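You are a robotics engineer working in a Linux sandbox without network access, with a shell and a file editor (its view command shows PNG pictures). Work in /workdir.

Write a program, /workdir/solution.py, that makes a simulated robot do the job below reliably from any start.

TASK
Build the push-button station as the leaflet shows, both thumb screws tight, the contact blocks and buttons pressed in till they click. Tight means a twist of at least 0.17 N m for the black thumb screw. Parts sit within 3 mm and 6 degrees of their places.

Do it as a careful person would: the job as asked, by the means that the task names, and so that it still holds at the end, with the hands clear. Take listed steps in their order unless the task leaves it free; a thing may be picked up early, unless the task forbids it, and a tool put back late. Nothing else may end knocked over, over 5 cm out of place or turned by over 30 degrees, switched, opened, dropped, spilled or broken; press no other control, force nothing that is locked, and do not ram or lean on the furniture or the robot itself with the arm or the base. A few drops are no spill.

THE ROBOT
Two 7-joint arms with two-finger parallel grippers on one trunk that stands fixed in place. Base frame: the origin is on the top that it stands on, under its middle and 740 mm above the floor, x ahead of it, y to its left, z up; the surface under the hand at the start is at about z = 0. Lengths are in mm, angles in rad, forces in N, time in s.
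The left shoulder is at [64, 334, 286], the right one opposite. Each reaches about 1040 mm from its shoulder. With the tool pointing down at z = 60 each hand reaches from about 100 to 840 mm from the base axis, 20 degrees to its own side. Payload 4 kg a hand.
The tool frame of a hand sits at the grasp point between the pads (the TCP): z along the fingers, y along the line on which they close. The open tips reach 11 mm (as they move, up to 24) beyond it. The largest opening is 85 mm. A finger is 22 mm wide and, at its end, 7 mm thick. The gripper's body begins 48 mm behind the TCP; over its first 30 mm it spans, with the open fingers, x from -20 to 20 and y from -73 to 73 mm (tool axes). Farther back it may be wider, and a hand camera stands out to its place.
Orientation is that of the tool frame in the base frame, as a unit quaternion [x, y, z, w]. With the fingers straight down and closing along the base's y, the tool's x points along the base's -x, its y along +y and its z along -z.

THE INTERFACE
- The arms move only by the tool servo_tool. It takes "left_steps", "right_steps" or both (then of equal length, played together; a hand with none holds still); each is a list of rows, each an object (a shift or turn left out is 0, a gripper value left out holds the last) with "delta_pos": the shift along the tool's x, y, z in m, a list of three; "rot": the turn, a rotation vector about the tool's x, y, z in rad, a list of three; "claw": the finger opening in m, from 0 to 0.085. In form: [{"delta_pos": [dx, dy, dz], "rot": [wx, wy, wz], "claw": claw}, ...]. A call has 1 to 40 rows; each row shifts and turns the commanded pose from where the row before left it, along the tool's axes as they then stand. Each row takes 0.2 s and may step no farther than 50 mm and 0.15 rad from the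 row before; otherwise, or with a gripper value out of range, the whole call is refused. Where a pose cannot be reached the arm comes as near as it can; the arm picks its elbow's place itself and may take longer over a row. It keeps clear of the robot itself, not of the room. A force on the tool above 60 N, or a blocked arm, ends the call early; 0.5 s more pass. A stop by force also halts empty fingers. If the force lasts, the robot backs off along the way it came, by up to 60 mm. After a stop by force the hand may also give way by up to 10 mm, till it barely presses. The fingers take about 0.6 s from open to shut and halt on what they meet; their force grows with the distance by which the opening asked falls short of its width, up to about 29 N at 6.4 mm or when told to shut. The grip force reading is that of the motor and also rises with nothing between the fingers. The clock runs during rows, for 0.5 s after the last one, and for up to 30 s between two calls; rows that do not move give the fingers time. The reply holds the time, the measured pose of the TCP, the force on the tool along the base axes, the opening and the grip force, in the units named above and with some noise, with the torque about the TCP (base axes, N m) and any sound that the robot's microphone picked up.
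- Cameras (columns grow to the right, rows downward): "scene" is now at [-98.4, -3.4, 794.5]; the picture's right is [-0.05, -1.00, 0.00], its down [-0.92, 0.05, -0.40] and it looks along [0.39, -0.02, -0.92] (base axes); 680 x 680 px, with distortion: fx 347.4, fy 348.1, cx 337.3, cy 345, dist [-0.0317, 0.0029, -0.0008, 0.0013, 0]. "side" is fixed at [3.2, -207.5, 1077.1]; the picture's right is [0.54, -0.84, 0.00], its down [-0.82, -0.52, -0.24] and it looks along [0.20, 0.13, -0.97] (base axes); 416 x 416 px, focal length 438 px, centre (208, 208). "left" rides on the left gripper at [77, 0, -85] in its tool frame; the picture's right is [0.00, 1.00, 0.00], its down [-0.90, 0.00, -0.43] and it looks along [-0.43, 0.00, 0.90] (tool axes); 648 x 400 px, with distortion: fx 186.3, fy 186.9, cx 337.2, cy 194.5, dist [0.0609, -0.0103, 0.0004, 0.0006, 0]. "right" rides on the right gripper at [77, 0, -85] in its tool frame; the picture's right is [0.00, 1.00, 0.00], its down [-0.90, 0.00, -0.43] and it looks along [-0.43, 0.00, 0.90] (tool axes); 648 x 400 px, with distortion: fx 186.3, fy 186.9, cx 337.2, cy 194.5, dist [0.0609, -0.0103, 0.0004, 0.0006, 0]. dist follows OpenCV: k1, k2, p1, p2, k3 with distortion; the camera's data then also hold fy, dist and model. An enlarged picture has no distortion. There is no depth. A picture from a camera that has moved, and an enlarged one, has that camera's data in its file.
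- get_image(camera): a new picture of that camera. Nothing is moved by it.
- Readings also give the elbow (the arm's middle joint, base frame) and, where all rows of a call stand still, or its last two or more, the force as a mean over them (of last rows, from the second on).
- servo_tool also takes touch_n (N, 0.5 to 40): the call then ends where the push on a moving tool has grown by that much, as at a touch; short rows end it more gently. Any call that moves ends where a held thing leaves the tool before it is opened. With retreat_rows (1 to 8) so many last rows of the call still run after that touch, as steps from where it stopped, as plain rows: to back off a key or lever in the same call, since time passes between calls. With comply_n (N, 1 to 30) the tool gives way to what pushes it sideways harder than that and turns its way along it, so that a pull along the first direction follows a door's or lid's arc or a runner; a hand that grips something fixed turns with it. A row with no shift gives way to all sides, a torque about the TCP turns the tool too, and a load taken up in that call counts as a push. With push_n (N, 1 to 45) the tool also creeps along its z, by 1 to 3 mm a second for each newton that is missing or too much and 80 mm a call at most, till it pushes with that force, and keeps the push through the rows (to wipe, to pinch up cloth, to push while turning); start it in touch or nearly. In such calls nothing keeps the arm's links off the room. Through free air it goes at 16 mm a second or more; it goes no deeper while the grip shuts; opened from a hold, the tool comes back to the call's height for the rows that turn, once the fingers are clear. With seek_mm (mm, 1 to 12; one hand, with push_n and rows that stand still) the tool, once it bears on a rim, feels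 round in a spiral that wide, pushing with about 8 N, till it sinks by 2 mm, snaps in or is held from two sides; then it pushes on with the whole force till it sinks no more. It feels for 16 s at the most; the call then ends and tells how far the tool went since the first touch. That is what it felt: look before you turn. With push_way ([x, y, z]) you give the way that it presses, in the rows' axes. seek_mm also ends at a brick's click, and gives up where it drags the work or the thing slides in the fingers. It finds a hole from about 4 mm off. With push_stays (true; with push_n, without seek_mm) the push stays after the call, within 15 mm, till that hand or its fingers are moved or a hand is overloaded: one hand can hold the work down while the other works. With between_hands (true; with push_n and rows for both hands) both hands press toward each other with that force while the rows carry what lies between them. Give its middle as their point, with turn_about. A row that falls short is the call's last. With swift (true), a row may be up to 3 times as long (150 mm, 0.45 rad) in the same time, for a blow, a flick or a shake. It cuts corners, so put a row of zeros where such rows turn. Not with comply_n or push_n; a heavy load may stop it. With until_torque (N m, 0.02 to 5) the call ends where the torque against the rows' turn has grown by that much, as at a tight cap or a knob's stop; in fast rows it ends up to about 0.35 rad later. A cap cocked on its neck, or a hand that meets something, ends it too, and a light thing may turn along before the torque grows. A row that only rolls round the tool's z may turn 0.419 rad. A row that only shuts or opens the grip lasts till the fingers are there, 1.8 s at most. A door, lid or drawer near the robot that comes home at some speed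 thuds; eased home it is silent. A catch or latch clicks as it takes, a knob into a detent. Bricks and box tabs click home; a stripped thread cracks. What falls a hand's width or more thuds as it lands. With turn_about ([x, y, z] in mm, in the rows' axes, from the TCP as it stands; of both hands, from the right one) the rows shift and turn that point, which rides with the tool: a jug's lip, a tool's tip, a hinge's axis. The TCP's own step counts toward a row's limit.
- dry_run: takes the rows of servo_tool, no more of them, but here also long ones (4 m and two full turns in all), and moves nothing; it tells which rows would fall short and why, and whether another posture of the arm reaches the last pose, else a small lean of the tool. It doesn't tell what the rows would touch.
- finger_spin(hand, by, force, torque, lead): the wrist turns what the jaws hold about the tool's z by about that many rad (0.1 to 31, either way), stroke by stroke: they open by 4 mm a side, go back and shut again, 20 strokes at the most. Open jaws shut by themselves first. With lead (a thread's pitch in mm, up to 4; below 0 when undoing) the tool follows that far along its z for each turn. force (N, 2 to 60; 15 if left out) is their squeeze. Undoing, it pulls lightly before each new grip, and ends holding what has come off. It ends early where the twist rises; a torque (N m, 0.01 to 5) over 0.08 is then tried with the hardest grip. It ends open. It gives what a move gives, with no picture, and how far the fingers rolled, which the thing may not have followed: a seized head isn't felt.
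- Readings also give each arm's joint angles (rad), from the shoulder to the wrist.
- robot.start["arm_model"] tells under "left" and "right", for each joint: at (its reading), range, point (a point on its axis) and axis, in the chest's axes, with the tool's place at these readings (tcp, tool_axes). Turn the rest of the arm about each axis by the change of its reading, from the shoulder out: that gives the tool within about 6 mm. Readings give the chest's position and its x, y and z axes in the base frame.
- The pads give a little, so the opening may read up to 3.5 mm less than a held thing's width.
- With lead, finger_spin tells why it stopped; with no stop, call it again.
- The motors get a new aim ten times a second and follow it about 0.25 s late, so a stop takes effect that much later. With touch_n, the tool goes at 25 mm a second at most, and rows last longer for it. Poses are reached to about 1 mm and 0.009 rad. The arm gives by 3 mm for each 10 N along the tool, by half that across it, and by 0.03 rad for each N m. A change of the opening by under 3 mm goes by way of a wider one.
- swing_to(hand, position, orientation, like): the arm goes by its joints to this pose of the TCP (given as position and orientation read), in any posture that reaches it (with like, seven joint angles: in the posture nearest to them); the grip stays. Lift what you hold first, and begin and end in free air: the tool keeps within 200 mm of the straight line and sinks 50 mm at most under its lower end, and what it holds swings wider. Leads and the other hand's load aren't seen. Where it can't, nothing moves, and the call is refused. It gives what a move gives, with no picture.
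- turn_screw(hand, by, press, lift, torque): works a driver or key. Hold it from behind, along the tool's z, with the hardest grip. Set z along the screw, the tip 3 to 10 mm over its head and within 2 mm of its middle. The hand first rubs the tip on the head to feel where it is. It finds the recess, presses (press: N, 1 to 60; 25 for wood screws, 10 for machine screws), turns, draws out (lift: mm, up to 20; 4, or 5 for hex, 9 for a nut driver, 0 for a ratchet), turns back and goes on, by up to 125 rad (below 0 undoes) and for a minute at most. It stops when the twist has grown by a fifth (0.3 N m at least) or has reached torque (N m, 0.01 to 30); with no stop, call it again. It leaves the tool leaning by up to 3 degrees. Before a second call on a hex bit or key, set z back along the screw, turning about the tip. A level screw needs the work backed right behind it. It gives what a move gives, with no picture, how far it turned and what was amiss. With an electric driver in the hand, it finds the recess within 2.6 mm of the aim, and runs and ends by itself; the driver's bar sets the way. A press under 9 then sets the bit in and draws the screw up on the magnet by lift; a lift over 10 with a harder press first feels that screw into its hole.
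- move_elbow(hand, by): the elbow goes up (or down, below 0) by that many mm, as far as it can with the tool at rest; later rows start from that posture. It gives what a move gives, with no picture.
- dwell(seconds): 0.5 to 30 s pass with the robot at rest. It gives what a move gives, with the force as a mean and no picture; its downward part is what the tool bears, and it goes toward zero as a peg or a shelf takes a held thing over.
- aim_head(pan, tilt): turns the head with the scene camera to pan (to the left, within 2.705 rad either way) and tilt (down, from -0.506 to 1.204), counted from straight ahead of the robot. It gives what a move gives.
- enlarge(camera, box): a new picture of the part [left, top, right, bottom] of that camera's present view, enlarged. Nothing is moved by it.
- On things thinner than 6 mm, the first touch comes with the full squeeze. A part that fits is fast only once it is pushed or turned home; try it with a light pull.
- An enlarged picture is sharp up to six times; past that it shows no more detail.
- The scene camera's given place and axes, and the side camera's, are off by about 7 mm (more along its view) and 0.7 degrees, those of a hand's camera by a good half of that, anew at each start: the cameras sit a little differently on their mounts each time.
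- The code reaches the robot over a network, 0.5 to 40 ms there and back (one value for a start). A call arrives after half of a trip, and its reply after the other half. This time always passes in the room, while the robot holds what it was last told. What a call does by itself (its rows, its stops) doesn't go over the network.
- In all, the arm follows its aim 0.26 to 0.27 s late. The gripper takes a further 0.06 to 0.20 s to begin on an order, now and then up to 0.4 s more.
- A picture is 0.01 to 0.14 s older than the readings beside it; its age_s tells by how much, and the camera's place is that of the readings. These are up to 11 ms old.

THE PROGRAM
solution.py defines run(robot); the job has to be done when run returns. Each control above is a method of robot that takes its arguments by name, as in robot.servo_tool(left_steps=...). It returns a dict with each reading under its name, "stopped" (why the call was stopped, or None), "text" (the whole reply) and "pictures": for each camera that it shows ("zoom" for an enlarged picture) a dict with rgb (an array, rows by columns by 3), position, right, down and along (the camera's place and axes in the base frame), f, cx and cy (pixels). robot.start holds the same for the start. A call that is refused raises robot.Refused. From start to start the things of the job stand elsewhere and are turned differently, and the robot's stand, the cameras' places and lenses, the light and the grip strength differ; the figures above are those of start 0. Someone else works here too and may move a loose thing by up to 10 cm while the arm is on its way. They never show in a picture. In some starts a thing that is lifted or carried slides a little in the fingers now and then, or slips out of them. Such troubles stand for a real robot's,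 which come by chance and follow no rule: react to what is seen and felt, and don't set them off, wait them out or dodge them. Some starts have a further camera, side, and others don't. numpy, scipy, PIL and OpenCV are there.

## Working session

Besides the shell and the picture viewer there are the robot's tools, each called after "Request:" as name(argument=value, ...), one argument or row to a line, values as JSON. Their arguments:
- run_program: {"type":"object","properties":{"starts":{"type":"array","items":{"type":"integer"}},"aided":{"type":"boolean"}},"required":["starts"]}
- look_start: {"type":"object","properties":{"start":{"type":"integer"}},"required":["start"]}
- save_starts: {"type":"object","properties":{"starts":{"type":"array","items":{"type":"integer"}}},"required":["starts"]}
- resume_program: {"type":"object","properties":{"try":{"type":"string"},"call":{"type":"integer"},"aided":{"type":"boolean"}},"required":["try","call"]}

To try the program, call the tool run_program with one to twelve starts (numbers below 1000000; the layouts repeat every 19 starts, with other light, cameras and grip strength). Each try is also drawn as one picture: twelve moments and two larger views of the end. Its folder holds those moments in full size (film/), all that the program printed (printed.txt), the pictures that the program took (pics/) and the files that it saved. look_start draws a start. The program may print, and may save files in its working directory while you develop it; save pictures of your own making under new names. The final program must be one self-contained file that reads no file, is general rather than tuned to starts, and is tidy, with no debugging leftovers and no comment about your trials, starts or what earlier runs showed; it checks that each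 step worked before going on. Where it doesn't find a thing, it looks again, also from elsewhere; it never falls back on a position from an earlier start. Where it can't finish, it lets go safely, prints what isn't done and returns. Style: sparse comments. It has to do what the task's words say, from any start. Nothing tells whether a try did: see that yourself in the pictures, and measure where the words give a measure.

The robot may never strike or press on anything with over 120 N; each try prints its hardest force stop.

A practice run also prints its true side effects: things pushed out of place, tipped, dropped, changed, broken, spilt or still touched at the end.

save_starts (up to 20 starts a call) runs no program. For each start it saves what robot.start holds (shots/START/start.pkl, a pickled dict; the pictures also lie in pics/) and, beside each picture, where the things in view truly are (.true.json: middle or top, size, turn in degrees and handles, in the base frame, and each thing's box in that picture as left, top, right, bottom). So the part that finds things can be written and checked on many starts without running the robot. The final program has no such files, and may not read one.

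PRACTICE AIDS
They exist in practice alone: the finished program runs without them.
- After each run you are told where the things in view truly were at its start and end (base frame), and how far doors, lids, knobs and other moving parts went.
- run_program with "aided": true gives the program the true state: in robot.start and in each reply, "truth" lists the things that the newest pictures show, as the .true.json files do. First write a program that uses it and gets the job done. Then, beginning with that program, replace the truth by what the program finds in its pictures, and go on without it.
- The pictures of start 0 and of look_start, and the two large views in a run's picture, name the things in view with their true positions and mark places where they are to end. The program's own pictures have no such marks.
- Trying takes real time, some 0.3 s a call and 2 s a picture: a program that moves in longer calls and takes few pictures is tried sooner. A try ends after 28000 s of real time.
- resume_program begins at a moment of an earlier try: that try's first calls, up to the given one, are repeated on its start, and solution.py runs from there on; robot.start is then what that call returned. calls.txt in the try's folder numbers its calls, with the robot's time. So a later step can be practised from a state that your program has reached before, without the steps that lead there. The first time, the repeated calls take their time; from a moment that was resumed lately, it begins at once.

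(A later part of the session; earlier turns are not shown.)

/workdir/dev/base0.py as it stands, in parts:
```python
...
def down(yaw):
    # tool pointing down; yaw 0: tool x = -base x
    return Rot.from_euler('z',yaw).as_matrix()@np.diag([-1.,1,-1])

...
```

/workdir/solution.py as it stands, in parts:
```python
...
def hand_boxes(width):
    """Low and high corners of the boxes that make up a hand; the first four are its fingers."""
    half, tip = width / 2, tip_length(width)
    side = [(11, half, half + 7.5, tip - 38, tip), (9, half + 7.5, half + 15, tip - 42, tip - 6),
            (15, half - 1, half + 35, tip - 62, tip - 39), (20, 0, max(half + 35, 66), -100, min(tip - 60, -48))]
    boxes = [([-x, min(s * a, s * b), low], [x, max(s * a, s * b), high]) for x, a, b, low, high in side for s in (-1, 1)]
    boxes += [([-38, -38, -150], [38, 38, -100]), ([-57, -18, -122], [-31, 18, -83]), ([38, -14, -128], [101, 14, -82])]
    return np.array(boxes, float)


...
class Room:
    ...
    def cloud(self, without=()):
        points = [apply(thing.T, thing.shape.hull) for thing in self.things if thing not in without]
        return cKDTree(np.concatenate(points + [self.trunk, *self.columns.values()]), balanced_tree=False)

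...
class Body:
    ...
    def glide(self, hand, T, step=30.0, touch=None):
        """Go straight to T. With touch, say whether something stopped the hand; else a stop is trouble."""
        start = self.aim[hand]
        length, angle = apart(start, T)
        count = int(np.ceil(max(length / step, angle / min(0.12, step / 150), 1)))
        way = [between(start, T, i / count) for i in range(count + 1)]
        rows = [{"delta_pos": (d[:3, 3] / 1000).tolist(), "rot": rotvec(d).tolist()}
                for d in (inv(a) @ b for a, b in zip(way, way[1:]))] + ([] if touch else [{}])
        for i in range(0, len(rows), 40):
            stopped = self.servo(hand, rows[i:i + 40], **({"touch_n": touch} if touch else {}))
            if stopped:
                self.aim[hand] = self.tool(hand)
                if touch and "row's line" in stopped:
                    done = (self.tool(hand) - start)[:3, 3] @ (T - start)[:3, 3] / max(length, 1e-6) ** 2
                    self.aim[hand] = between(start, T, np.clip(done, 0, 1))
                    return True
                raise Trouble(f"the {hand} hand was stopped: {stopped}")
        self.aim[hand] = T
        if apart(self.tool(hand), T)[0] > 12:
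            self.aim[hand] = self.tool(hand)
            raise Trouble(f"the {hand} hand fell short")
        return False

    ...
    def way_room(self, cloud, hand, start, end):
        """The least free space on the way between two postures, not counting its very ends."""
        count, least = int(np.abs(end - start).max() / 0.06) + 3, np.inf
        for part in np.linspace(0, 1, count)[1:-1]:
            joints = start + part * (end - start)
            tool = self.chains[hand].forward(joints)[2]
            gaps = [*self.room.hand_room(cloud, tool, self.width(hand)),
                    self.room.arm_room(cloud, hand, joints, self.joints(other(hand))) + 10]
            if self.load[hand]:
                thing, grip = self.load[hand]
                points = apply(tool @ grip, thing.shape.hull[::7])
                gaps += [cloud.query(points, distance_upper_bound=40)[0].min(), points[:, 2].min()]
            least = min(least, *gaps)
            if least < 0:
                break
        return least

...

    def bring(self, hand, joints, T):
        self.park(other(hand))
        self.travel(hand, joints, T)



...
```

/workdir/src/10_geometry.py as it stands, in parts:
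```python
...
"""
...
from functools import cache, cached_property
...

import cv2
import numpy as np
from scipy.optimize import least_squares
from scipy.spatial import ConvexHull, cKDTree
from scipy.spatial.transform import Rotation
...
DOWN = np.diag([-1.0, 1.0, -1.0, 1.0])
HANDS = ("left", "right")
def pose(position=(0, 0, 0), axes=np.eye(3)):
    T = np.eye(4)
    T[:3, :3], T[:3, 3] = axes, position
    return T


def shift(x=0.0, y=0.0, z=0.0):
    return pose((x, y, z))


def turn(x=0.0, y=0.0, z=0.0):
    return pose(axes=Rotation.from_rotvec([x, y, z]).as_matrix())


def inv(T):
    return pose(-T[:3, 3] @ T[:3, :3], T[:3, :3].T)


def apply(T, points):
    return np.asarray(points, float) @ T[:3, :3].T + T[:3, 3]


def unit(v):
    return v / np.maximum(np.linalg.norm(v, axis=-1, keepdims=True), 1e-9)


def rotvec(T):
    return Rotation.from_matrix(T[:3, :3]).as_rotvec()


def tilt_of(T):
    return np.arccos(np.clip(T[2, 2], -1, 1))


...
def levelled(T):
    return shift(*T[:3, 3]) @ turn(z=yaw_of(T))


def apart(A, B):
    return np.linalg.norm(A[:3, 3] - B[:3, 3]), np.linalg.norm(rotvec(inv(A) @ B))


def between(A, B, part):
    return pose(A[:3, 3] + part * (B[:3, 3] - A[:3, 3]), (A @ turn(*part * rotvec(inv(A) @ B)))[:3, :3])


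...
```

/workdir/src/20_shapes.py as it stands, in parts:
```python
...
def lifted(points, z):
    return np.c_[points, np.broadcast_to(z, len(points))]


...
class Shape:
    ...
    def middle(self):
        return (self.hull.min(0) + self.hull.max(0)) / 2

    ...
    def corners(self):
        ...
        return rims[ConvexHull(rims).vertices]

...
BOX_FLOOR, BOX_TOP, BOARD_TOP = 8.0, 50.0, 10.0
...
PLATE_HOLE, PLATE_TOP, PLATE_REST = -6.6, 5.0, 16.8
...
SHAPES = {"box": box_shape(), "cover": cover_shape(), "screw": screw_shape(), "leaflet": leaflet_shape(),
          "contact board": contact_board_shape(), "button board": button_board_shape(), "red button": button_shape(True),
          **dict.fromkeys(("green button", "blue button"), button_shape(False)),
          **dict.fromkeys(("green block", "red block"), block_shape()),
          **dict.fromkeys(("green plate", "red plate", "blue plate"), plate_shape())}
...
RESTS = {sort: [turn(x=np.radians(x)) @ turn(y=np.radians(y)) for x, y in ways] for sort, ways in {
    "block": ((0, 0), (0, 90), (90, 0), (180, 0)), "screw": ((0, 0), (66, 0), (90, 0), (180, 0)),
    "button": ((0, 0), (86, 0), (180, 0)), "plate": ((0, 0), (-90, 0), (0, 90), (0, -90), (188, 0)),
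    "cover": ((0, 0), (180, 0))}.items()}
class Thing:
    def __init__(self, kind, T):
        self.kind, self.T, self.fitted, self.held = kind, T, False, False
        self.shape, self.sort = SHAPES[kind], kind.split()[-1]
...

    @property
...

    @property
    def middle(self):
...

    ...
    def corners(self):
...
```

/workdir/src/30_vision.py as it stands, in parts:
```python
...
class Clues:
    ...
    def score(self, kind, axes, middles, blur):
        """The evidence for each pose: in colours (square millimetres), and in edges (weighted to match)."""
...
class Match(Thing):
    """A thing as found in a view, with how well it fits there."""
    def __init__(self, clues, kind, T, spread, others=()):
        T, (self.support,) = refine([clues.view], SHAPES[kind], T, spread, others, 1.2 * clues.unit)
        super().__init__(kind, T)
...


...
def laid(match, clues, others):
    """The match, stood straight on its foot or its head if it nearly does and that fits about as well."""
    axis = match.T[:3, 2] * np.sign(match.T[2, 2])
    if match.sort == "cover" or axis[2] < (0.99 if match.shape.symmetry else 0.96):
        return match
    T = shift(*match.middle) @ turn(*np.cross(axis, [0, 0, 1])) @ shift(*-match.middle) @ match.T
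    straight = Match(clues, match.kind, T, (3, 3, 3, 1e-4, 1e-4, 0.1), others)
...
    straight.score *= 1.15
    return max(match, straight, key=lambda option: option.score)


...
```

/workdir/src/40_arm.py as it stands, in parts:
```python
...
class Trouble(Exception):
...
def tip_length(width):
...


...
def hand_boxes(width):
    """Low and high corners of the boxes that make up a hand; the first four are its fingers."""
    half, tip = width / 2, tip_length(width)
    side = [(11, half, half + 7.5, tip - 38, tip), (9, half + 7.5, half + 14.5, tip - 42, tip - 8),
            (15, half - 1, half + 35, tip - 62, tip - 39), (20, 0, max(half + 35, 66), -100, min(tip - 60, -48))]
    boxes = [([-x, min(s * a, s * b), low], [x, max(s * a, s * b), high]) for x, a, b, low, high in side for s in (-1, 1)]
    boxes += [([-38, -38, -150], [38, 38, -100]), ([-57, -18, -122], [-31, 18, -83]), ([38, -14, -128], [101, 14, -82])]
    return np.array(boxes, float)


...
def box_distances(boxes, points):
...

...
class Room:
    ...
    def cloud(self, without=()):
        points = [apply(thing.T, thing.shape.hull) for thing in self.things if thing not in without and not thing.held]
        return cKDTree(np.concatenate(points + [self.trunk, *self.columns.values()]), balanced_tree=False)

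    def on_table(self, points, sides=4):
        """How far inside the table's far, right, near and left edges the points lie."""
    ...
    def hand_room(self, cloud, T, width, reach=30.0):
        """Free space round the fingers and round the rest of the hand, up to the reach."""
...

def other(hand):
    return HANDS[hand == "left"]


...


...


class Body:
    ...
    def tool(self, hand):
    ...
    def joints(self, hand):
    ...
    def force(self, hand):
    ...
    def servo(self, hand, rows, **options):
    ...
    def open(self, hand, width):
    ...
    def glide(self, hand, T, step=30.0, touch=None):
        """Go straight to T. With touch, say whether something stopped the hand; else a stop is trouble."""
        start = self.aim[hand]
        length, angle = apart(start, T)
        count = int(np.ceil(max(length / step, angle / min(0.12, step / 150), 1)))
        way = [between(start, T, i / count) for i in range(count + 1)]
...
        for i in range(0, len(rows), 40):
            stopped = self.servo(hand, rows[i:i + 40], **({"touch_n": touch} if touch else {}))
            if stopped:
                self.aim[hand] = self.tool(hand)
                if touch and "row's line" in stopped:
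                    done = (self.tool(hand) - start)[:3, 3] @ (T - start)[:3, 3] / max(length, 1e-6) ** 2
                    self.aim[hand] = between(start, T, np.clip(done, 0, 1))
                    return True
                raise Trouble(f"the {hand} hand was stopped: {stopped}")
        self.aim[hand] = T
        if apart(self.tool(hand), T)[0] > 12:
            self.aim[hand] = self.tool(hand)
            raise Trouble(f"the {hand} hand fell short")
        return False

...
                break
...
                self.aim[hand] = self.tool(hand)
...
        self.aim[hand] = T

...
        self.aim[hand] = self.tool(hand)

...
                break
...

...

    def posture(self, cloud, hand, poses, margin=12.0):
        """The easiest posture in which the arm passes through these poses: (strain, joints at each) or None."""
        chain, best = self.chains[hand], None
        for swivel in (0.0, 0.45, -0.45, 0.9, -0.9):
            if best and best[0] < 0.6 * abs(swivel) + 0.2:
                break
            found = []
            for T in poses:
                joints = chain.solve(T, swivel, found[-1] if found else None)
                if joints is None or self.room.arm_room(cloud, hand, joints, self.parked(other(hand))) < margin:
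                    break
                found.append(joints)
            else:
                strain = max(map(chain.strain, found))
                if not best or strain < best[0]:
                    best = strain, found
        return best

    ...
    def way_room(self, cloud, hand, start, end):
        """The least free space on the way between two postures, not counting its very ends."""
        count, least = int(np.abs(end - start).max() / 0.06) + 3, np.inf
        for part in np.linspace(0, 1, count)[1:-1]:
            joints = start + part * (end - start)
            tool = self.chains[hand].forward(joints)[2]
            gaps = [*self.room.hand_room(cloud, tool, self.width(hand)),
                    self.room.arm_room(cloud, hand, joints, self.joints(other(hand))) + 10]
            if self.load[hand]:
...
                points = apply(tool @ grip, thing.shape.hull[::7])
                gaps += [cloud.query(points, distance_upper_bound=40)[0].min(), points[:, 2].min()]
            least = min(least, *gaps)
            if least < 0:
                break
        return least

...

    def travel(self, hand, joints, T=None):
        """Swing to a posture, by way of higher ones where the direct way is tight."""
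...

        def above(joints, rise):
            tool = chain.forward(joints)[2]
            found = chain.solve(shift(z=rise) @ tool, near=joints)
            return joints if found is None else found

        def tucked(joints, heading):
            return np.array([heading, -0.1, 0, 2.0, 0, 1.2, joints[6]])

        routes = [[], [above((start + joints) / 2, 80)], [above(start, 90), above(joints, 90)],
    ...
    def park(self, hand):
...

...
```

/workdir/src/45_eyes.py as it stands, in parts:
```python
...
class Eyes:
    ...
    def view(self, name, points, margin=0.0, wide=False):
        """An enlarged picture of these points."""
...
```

```bash
cd /workdir; python3 - <<'E'
p='src/10_geometry.py';s=open(p).read()
s=s.replace('''from functools import cache, cached_property
from itertools import product
''','''from collections import namedtuple
from functools import cache, cached_property
from itertools import islice, product
''').replace('''from scipy.spatial import ConvexHull''','''from scipy.optimize import least_squares
from scipy.spatial import ConvexHull''')
open(p,'w').write(s)

p='src/20_shapes.py';s=open(p).read()
s=s.replace('''        self.kind, self.T, self.fitted, self.held = kind, T, False, False
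        self.shape, self.sort = SHAPES[kind], kind.split()[-1]

''','''        self.kind, self.T, self.fitted, self.held = kind, T, False, False
        self.shape, self.sort = SHAPES[kind], kind.split()[-1]
        if self.shape.symmetry == 0:
            level = np.cross([0, 0, 1], T[:3, 2]) if abs(T[2, 2]) < 0.99 else np.cross([0, 1, 0], T[:3, 2])
            self.T = pose(T[:3, 3], np.c_[unit(level), np.cross(T[:3, 2], unit(level)), T[:3, 2]])

    @property
    def loose(self):
        return self.sort in RESTS and not self.fitted and not self.held

''')
open(p,'w').write(s)

p='src/30_vision.py';s=open(p).read()
s=s.replace('''        self.colour, edges = (float(part[0]) for part in clues.score(kind, T[None, :3, :3], self.middle[None], 1.5))
        self.score = (self.colour + edges) * self.support
''','''        scores = {twin: [float(part[0]) for part in clues.score(twin, self.T[None, :3, :3], self.middle[None], 1.5)]
                  for twin in SHAPES if SHAPES[twin] is self.shape}
        self.colour, self.score = scores[kind][0], sum(scores[kind]) * self.support
        self.miscoloured = max(scores.values())[0] > self.colour + 250
''')
s=s.replace('''    T = shift(*match.middle) @ turn(*np.cross(axis, [0, 0, 1])) @ shift(*-match.middle) @ match.T
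    straight = Match(clues, match.kind, T, (3, 3, 3, 1e-4, 1e-4, 0.1), others)
    straight.score *= 1.15
''','''    T = shift(*match.middle) @ turn(*np.cross(axis, [0, 0, 1])) @ shift(*-match.middle) @ match.T
    straight = Match(clues, match.kind, T, (3, 3, 3, 1e-4, 1e-4, 0.1), others)
    foot = straight.T[2, 3] if axis @ match.T[:3, 2] > 0 else straight.corners[:, 2].min()
    rise = min((level - foot for level in (0, BOARD_TOP, PLATE_REST * (match.sort == "plate"))), key=abs)
    if abs(rise) < 3:
        sight = clues.view.T[:3, 3] - straight.middle
        straight = Match(clues, match.kind, shift(*sight * rise / sight[2]) @ straight.T, (2, 2, 0.05, 1e-4, 1e-4, 0.05), others)
    straight.score *= 1.15
''')
open(p,'w').write(s)

p='src/40_arm.py';s=open(p).read()
s=s.replace("(9, half + 7.5, half + 15, tip - 42, tip - 6)","(9, half + 7.5, half + 14.5, tip - 42, tip - 8)")
s=s.replace("for thing in self.things if thing not in without]","for thing in self.things if thing not in without and not thing.held]")
s=s.replace('''def other(hand):
    return HANDS[hand == "left"]
''','''def other(hand):
    return HANDS[hand == "left"]


def row(start, end):
    step = inv(start) @ end
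    return {"delta_pos": (step[:3, 3] / 1000).tolist(), "rot": rotvec(step).tolist()}


# A part in a hand, the grasp that was meant, and the part's pose in the tool frame.
Load = namedtuple("Load", "thing grasp grip")
''')
s=s.replace('''        rows = [{"delta_pos": (d[:3, 3] / 1000).tolist(), "rot": rotvec(d).tolist()}
                for d in (inv(a) @ b for a, b in zip(way, way[1:]))] + ([] if touch else [{}])
''','''        rows = [row(a, b) for a, b in zip(way, way[1:])] + ([] if touch else [{}])
''')
s=s.replace('''    def posture(self''','''    def trim(self, hand, T, within=0.3):
        """Take out the small error with which the arm has come to T."""
        for _ in range(8):
            length, angle = apart(self.tool(hand), T)
            if length > 6 or np.linalg.norm((self.tool(hand) - T)[:3, 3] * [1, 1, 0.6]) < within and angle < 0.012:
                break
            if self.servo(hand, [row(self.tool(hand), between(self.tool(hand), T, 0.8)), {}]):
                self.aim[hand] = self.tool(hand)
                raise Trouble(f"the {hand} hand was stopped")
        self.aim[hand] = T

    def push(self, hand, force, rows, **options):
        """Press straight down."""
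        self.servo(hand, [{}] * rows, push_n=force, push_way=(-self.tool(hand)[2, :3]).tolist(), **options)
        self.aim[hand] = self.tool(hand)

    def ease(self, hand):
        for _ in range(3):
            if self.force(hand)[2] < 3:
                break
            self.push(hand, 1, 7)

    def carried(self, hand):
        """The part in this hand, with its pose brought up to date."""
        load = self.load[hand]
        load.thing.T = self.tool(hand) @ load.grip
        return load.thing

    def posture(self''')
s=s.replace('''                thing, grip = self.load[hand]
''','''                thing, _, grip = self.load[hand]
''')
s=s.replace('''    def travel(self, hand, joints, T=None):
        """Swing to a posture, by way of higher ones where the direct way is tight."""
        chain, start = self.chains[hand], self.joints(hand)
        cloud = self.room.cloud([self.load[hand][0]] if self.load[hand] else ())
''','''    def travel(self, hand, joints, T=None):
        """Swing to a posture, by way of higher ones where the direct way is tight."""
        chain, start, cloud = self.chains[hand], self.joints(hand), self.room.cloud()
''')
s=s.replace('''    def bring(self, hand, joints, T):
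        self.park(other(hand))
        self.travel(hand, joints, T)
''','''    def bring(self, reach):
        self.park(other(reach.hand))
        self.travel(reach.hand, reach.joints, reach.hover)
''')
open(p,'w').write(s)
E
cat > src/42_plans.py <<'E'
# ---------------------------------------------------------------- planning

# Where parts are pinched: middle, turn of the closing line, width, how far the tips pass the middle, demerit.
BEZEL = [((0, 0, 25.6), 0, 30, 4, 0), ((0, 0, 25.6), 0, 30, 0, 0.8), ((0, 0, 10), 0, 22, 6, 0.3)]
PINCHES = {
    "block": [((0, 0, 22), 90, 21.9, 5, 0), ((0, 0, 22), 90, 21.9, 1.5, 0.5), ((0, 0, 18), 0, 33.9, 5, 0.3),
              ((0, 0, 18), 0, 33.9, 1, 0.6)],
    "cover": [((x, 0, 8), 0, 57.8, 3.5, abs(x) / 40) for x in (0, -22, 22, -44, 44)],
    "screw": [((0, 0, 26), 0, 22.5, 5, 0), ((0, 0, 26), 0, 22.5, 2.5, 0.5)],
    "plate": [((0, 17.5, 7.5), 0, 11.8, 1.5, 0), ((0, 14, 6), 90, 35.8, 2.8, 0.8)],
    "button": BEZEL, "red button": [((0, 0, 41), 0, 34.8, 6, 0), *BEZEL]}
# How far a hand may lean while it puts a part in its place, and the tilts at which it may lay a part aside.
LEANS = {"block": 16, "cover": 16, "screw": 61, "plate": 16, "button": 46}
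LIES = {"block": (0, 90, -90), "cover": (0,), "screw": (66, -66), "plate": (0, 90, -90), "button": (0, 82, -82)}
STEEPEST = np.radians(66)
HOVER = 80.0

# A hand's way to the pose T: the pose from which it closes in, the posture there, and the opening.
Reach = namedtuple("Reach", "cost hand T hover joints opening")
Plan = namedtuple("Plan", "cost thing grasp reach direct")


def cheapest(options):
    return min((option for option in options if option), key=lambda option: option.cost, default=None)


def lean_of(T):
    return np.pi - tilt_of(T)


def spins(shape):
    count = shape.symmetry or 24
    return [turn(z=2 * np.pi * i / count) for i in range(count)]


class Grasp:
    """A hand's pose T in a part's frame: from above, turned by yaw and leaning about its closing line."""

    def __init__(self, shape, yaw, lean, middle, width, depth, demerit):
        self.shape, self.yaw, self.lean, self.width, self.demerit = shape, yaw, lean, width, demerit
        self.T = shift(*middle) @ turn(z=yaw) @ turn(y=lean) @ DOWN @ shift(z=depth - tip_length(width))

    @cached_property
    def fits(self):
        return box_distances(hand_boxes(round(self.width + 2)), apply(inv(self.T), self.shape.hull)).min() > 0.3


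@cache
def grasps(kind):
    shape = SHAPES[kind]
    return [Grasp(shape, np.radians(yaw + spin), np.radians(lean), middle, *rest)
            for middle, yaw, *rest in PINCHES.get(kind) or PINCHES[kind.split()[-1]]
            for spin in range(0, 360, 180 if shape.symmetry else 15) for lean in range(-180, 180, 15)]


def cramped(gap, ample):
    return 3 * max(0, 1 - gap / ample) ** 2


class Planner:
    """Plans for the room as it stands now; the part to be moved, and any that are ignored, are no obstacles."""

    def __init__(self, body, thing=None, ignored=()):
        self.body, self.room, self.thing = body, body.room, thing
        self.cloud, self.known = self.room.cloud([thing, *ignored]), {}

    def remembered(self, function, T, *arguments):
        key = (function.__name__, np.round(T[:3] * [50, 50, 50, 1]).astype(int).tobytes(), *arguments)
        if key not in self.known:
            self.known[key] = function(T, *arguments)
        return self.known[key]

    def clearance(self, T, width, placing):
        """The cost of the tightness round a hand that takes or leaves a part at T, and the best opening; or None."""
        least, ample = (0.2, 3) if placing else (1.0, 5.5)
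        gaps = np.array(self.room.hand_room(self.cloud, T, width))
        for way in (T @ shift(z=-HOVER), shift(z=30) @ T, shift(z=70) @ T):
            if gaps[0] < least or gaps[1] < 3:
                return None
            gaps = np.minimum(gaps, self.room.hand_room(self.cloud, way, width + 4))
        options = []
        for spare in (12, 8, 4) if placing else (22, 14, 9, 6):
            fingers, body = np.minimum(gaps, self.room.hand_room(self.cloud, T, width + spare))
            if fingers >= least and body >= 3:
                options.append((cramped(min(fingers, spare / 2), ample) + cramped(body, 16) - min(fingers, spare / 2) / 100,
                                width + spare))
        return min(options, default=None)

    def reach(self, T, hand, width, placing=False):
        room = self.remembered(self.clearance, T, width, placing)
        if not room:
            return None
        back, above = T @ shift(z=-HOVER), shift(z=max(65, 135 - T[2, 3]) if placing else 70) @ T
        poses = [above, T, back] if placing else [back, T, above]
        found = self.body.posture(self.cloud, hand, poses, 6)
        return found and Reach(room[0] + found[0], hand, T, poses[0], found[1][0], room[1])

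    def berth(self, hand, grasp, grip, goal):
        """The best way for a hand to bring the part to its goal."""
        if lean_of(goal @ inv(grip)) > np.radians(LEANS[self.thing.sort] + 4):
            return None
        return cheapest(self.remembered(self.reach, goal @ spin @ inv(grip), hand, grasp.width, True)
                        for spin in spins(self.thing.shape))

    @cached_property
    def spots(self):
        """Free places on the table and the boards, the best first."""
        grid = lifted(np.array(list(product(range(150, 561, 25), range(-425, 426, 25)))), 0.0)
        radius = self.thing.shape.radius
        for board in (thing for thing in self.room.things if thing.sort == "board"):
            inside = (board.shape.corners[:, :2].max(0) - np.abs(apply(inv(board.T), grid)[:, :2])).min(1)
            grid[inside > 0, 2] = np.where(inside[inside > 0] > radius + 15, BOARD_TOP, np.nan)
        grid = grid[(grid[:, 2] >= 0) & (self.room.on_table(grid) > 100)]
        free = np.zeros(len(grid))
        for level in (0, BOARD_TOP):
            points = self.cloud.data[(self.cloud.data[:, 2] > level + 2) & (self.cloud.data[:, 2] < 200)]
            free[grid[:, 2] == level] = cKDTree(points[:, :2]).query(grid[grid[:, 2] == level, :2])[0]
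        merit = np.minimum(free, radius + 85) - np.linalg.norm(grid - [320, 0, 0], axis=1) / 12
        merit[(free < radius + 25) | (np.linalg.norm(grid - self.thing.middle, axis=1) < 50)] = -np.inf
        found = []
        while len(found) < 6 and np.isfinite(merit.max()):
            found.append(grid[merit.argmax()])
            merit[np.linalg.norm(grid - found[-1], axis=1) < 70] = -np.inf
        return found

    def lies(self, grasp):
        """The tilts at which a part in this grasp can be laid down, the most upright first."""
        return [lie for lie in np.radians(LIES[self.thing.sort]) if abs(lie + grasp.lean) < STEEPEST
                and (self.thing.sort != "plate" or lie * np.sin(grasp.yaw) >= 0)]

    def siding(self, hand, grasp, grip):
        """The best way for a hand to lay the part aside, as upright as it can."""
        shape = self.thing.shape
        for lie in self.lies(grasp):
            rest = turn(y=lie) @ turn(z=-grasp.yaw) @ shift(*-shape.middle)
            rest[2, 3] -= apply(rest, shape.corners)[:, 2].min()
            options = (cheapest(self.remembered(self.reach, shift(*spot) @ turn(z=heading) @ rest @ inv(grip), hand, grasp.width, True)
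                                for heading in np.arange(8) * np.pi / 4) for spot in self.spots)
            best = cheapest(islice(filter(None, options), 2))
            if best:
                return best._replace(cost=best.cost + 4 * abs(lie))

    def plan(self, goal=None):
        """The best way to take the part, so as to bring it to the goal or, with none, to lay it aside."""
        def effort(grasp):
            T = self.thing.T @ grasp.T
            if lean_of(T) > STEEPEST or abs(T[2, 1]) > 0.55:
                return np.inf
            if goal is not None:
                onward = 2.5 * abs(grasp.lean) if abs(np.degrees(grasp.lean)) < LEANS[self.thing.sort] else np.inf
            else:
                onward = min((4 * abs(lie) + (lie + grasp.lean) ** 2 for lie in self.lies(grasp)), default=np.inf)
            slant = 1.5 * lean_of(T) ** 2 + abs(T[2, 1]) * (self.thing.shape.symmetry == 0)
            return grasp.demerit + slant + onward

        best, limit = None, 1e3
        for base, grasp in sorted(((effort(grasp), grasp) for grasp in grasps(self.thing.kind)), key=lambda pair: pair[0]):
            if base > limit:
                break
            for hand in HANDS if grasp.fits else ():
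                reach = self.reach(self.thing.T @ grasp.T, hand, grasp.width)
                if not reach:
                    continue
                length, angle = apart(self.body.aim[hand], reach.hover)
                cost = base + reach.cost + 0.7 * min(1, length / 80 + angle / 0.8)
                if best and cost > best.cost:
                    continue
                onward = (self.siding(hand, grasp, inv(grasp.T)) if goal is None else self.berth(hand, grasp, inv(grasp.T), goal))
                if onward:
                    best = cheapest([best, Plan(cost + onward.cost, self.thing, grasp, reach, goal is not None)])
                    limit = min(limit, base + 1.2, best.cost)
        return best

    def lookout(self, spot, hands=HANDS, distance=120.0, heading=None):
        """A pose from which a hand's camera has the spot in sight; with a heading, turned about that way."""
        options = []
        for lean, aside in ((0, (0, 0)), (0, (0, 80)), (0, (0, -80)), (-0.5, (0, 0)), (0.5, (0, 0)), (0, (-90, 0))):
            for yaw in np.arange(12) * np.pi / 6:
                T = shift(*spot) @ turn(z=yaw) @ turn(y=lean) @ DOWN @ shift(*aside, -distance)
                sight = np.linspace(apply(T, [77, 0, -85]), spot + [0, 0, 60], 12)[:-3]
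                if min(self.room.hand_room(self.cloud, T, 85)) < 20 or self.cloud.query(sight)[0].min() < 25:
                    continue
                askew = 0 if heading is None else 1 - np.cos(yaw - heading)
                for hand in hands:
                    found = self.body.posture(self.cloud, hand, [T])
                    options.append(found and Reach(found[0] + 2 * askew, hand, T, T, found[1][0], 85))
            if any(options):
                return cheapest(options)

    def sweep(self, T, width):
        """The least room round a hand that rolls through a whole turn at T."""
        return min(min(self.room.hand_room(self.cloud, T @ turn(z=angle), width)) for angle in np.arange(16) * np.pi / 8)

    def overhead(self, top, width):
        """The best way to bring a hand with this opening straight down on the part, with its tips at this height."""
        poses = [levelled(self.thing.T) @ turn(z=yaw) @ shift(z=top + tip_length(width)) @ DOWN for yaw in np.arange(12) * np.pi / 6]
        return cheapest(self.reach(T, hand, width, True) for T in poses for hand in HANDS)


def plan_for(body, parts, goal):
    """How to get on with one of these parts: take it to the goal, else turn it, else clear a neighbour away."""
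    for target in (goal, None):
        plan = cheapest(Planner(body, part).plan(target) for part in parts)
        if plan:
            return plan
    for part in parts:
        neighbours = [thing for thing in body.room.things if thing.loose and thing is not part
                      and np.linalg.norm(thing.middle - part.middle) < thing.shape.radius + part.shape.radius + 70]
        for neighbour in sorted(neighbours, key=lambda thing: np.linalg.norm(thing.middle - part.middle)):
            planner = Planner(body, part, [neighbour])
            plan = (planner.plan(goal) or planner.plan()) and Planner(body, neighbour).plan()
            if plan:
                return plan


E
```

```text
(no output)
```

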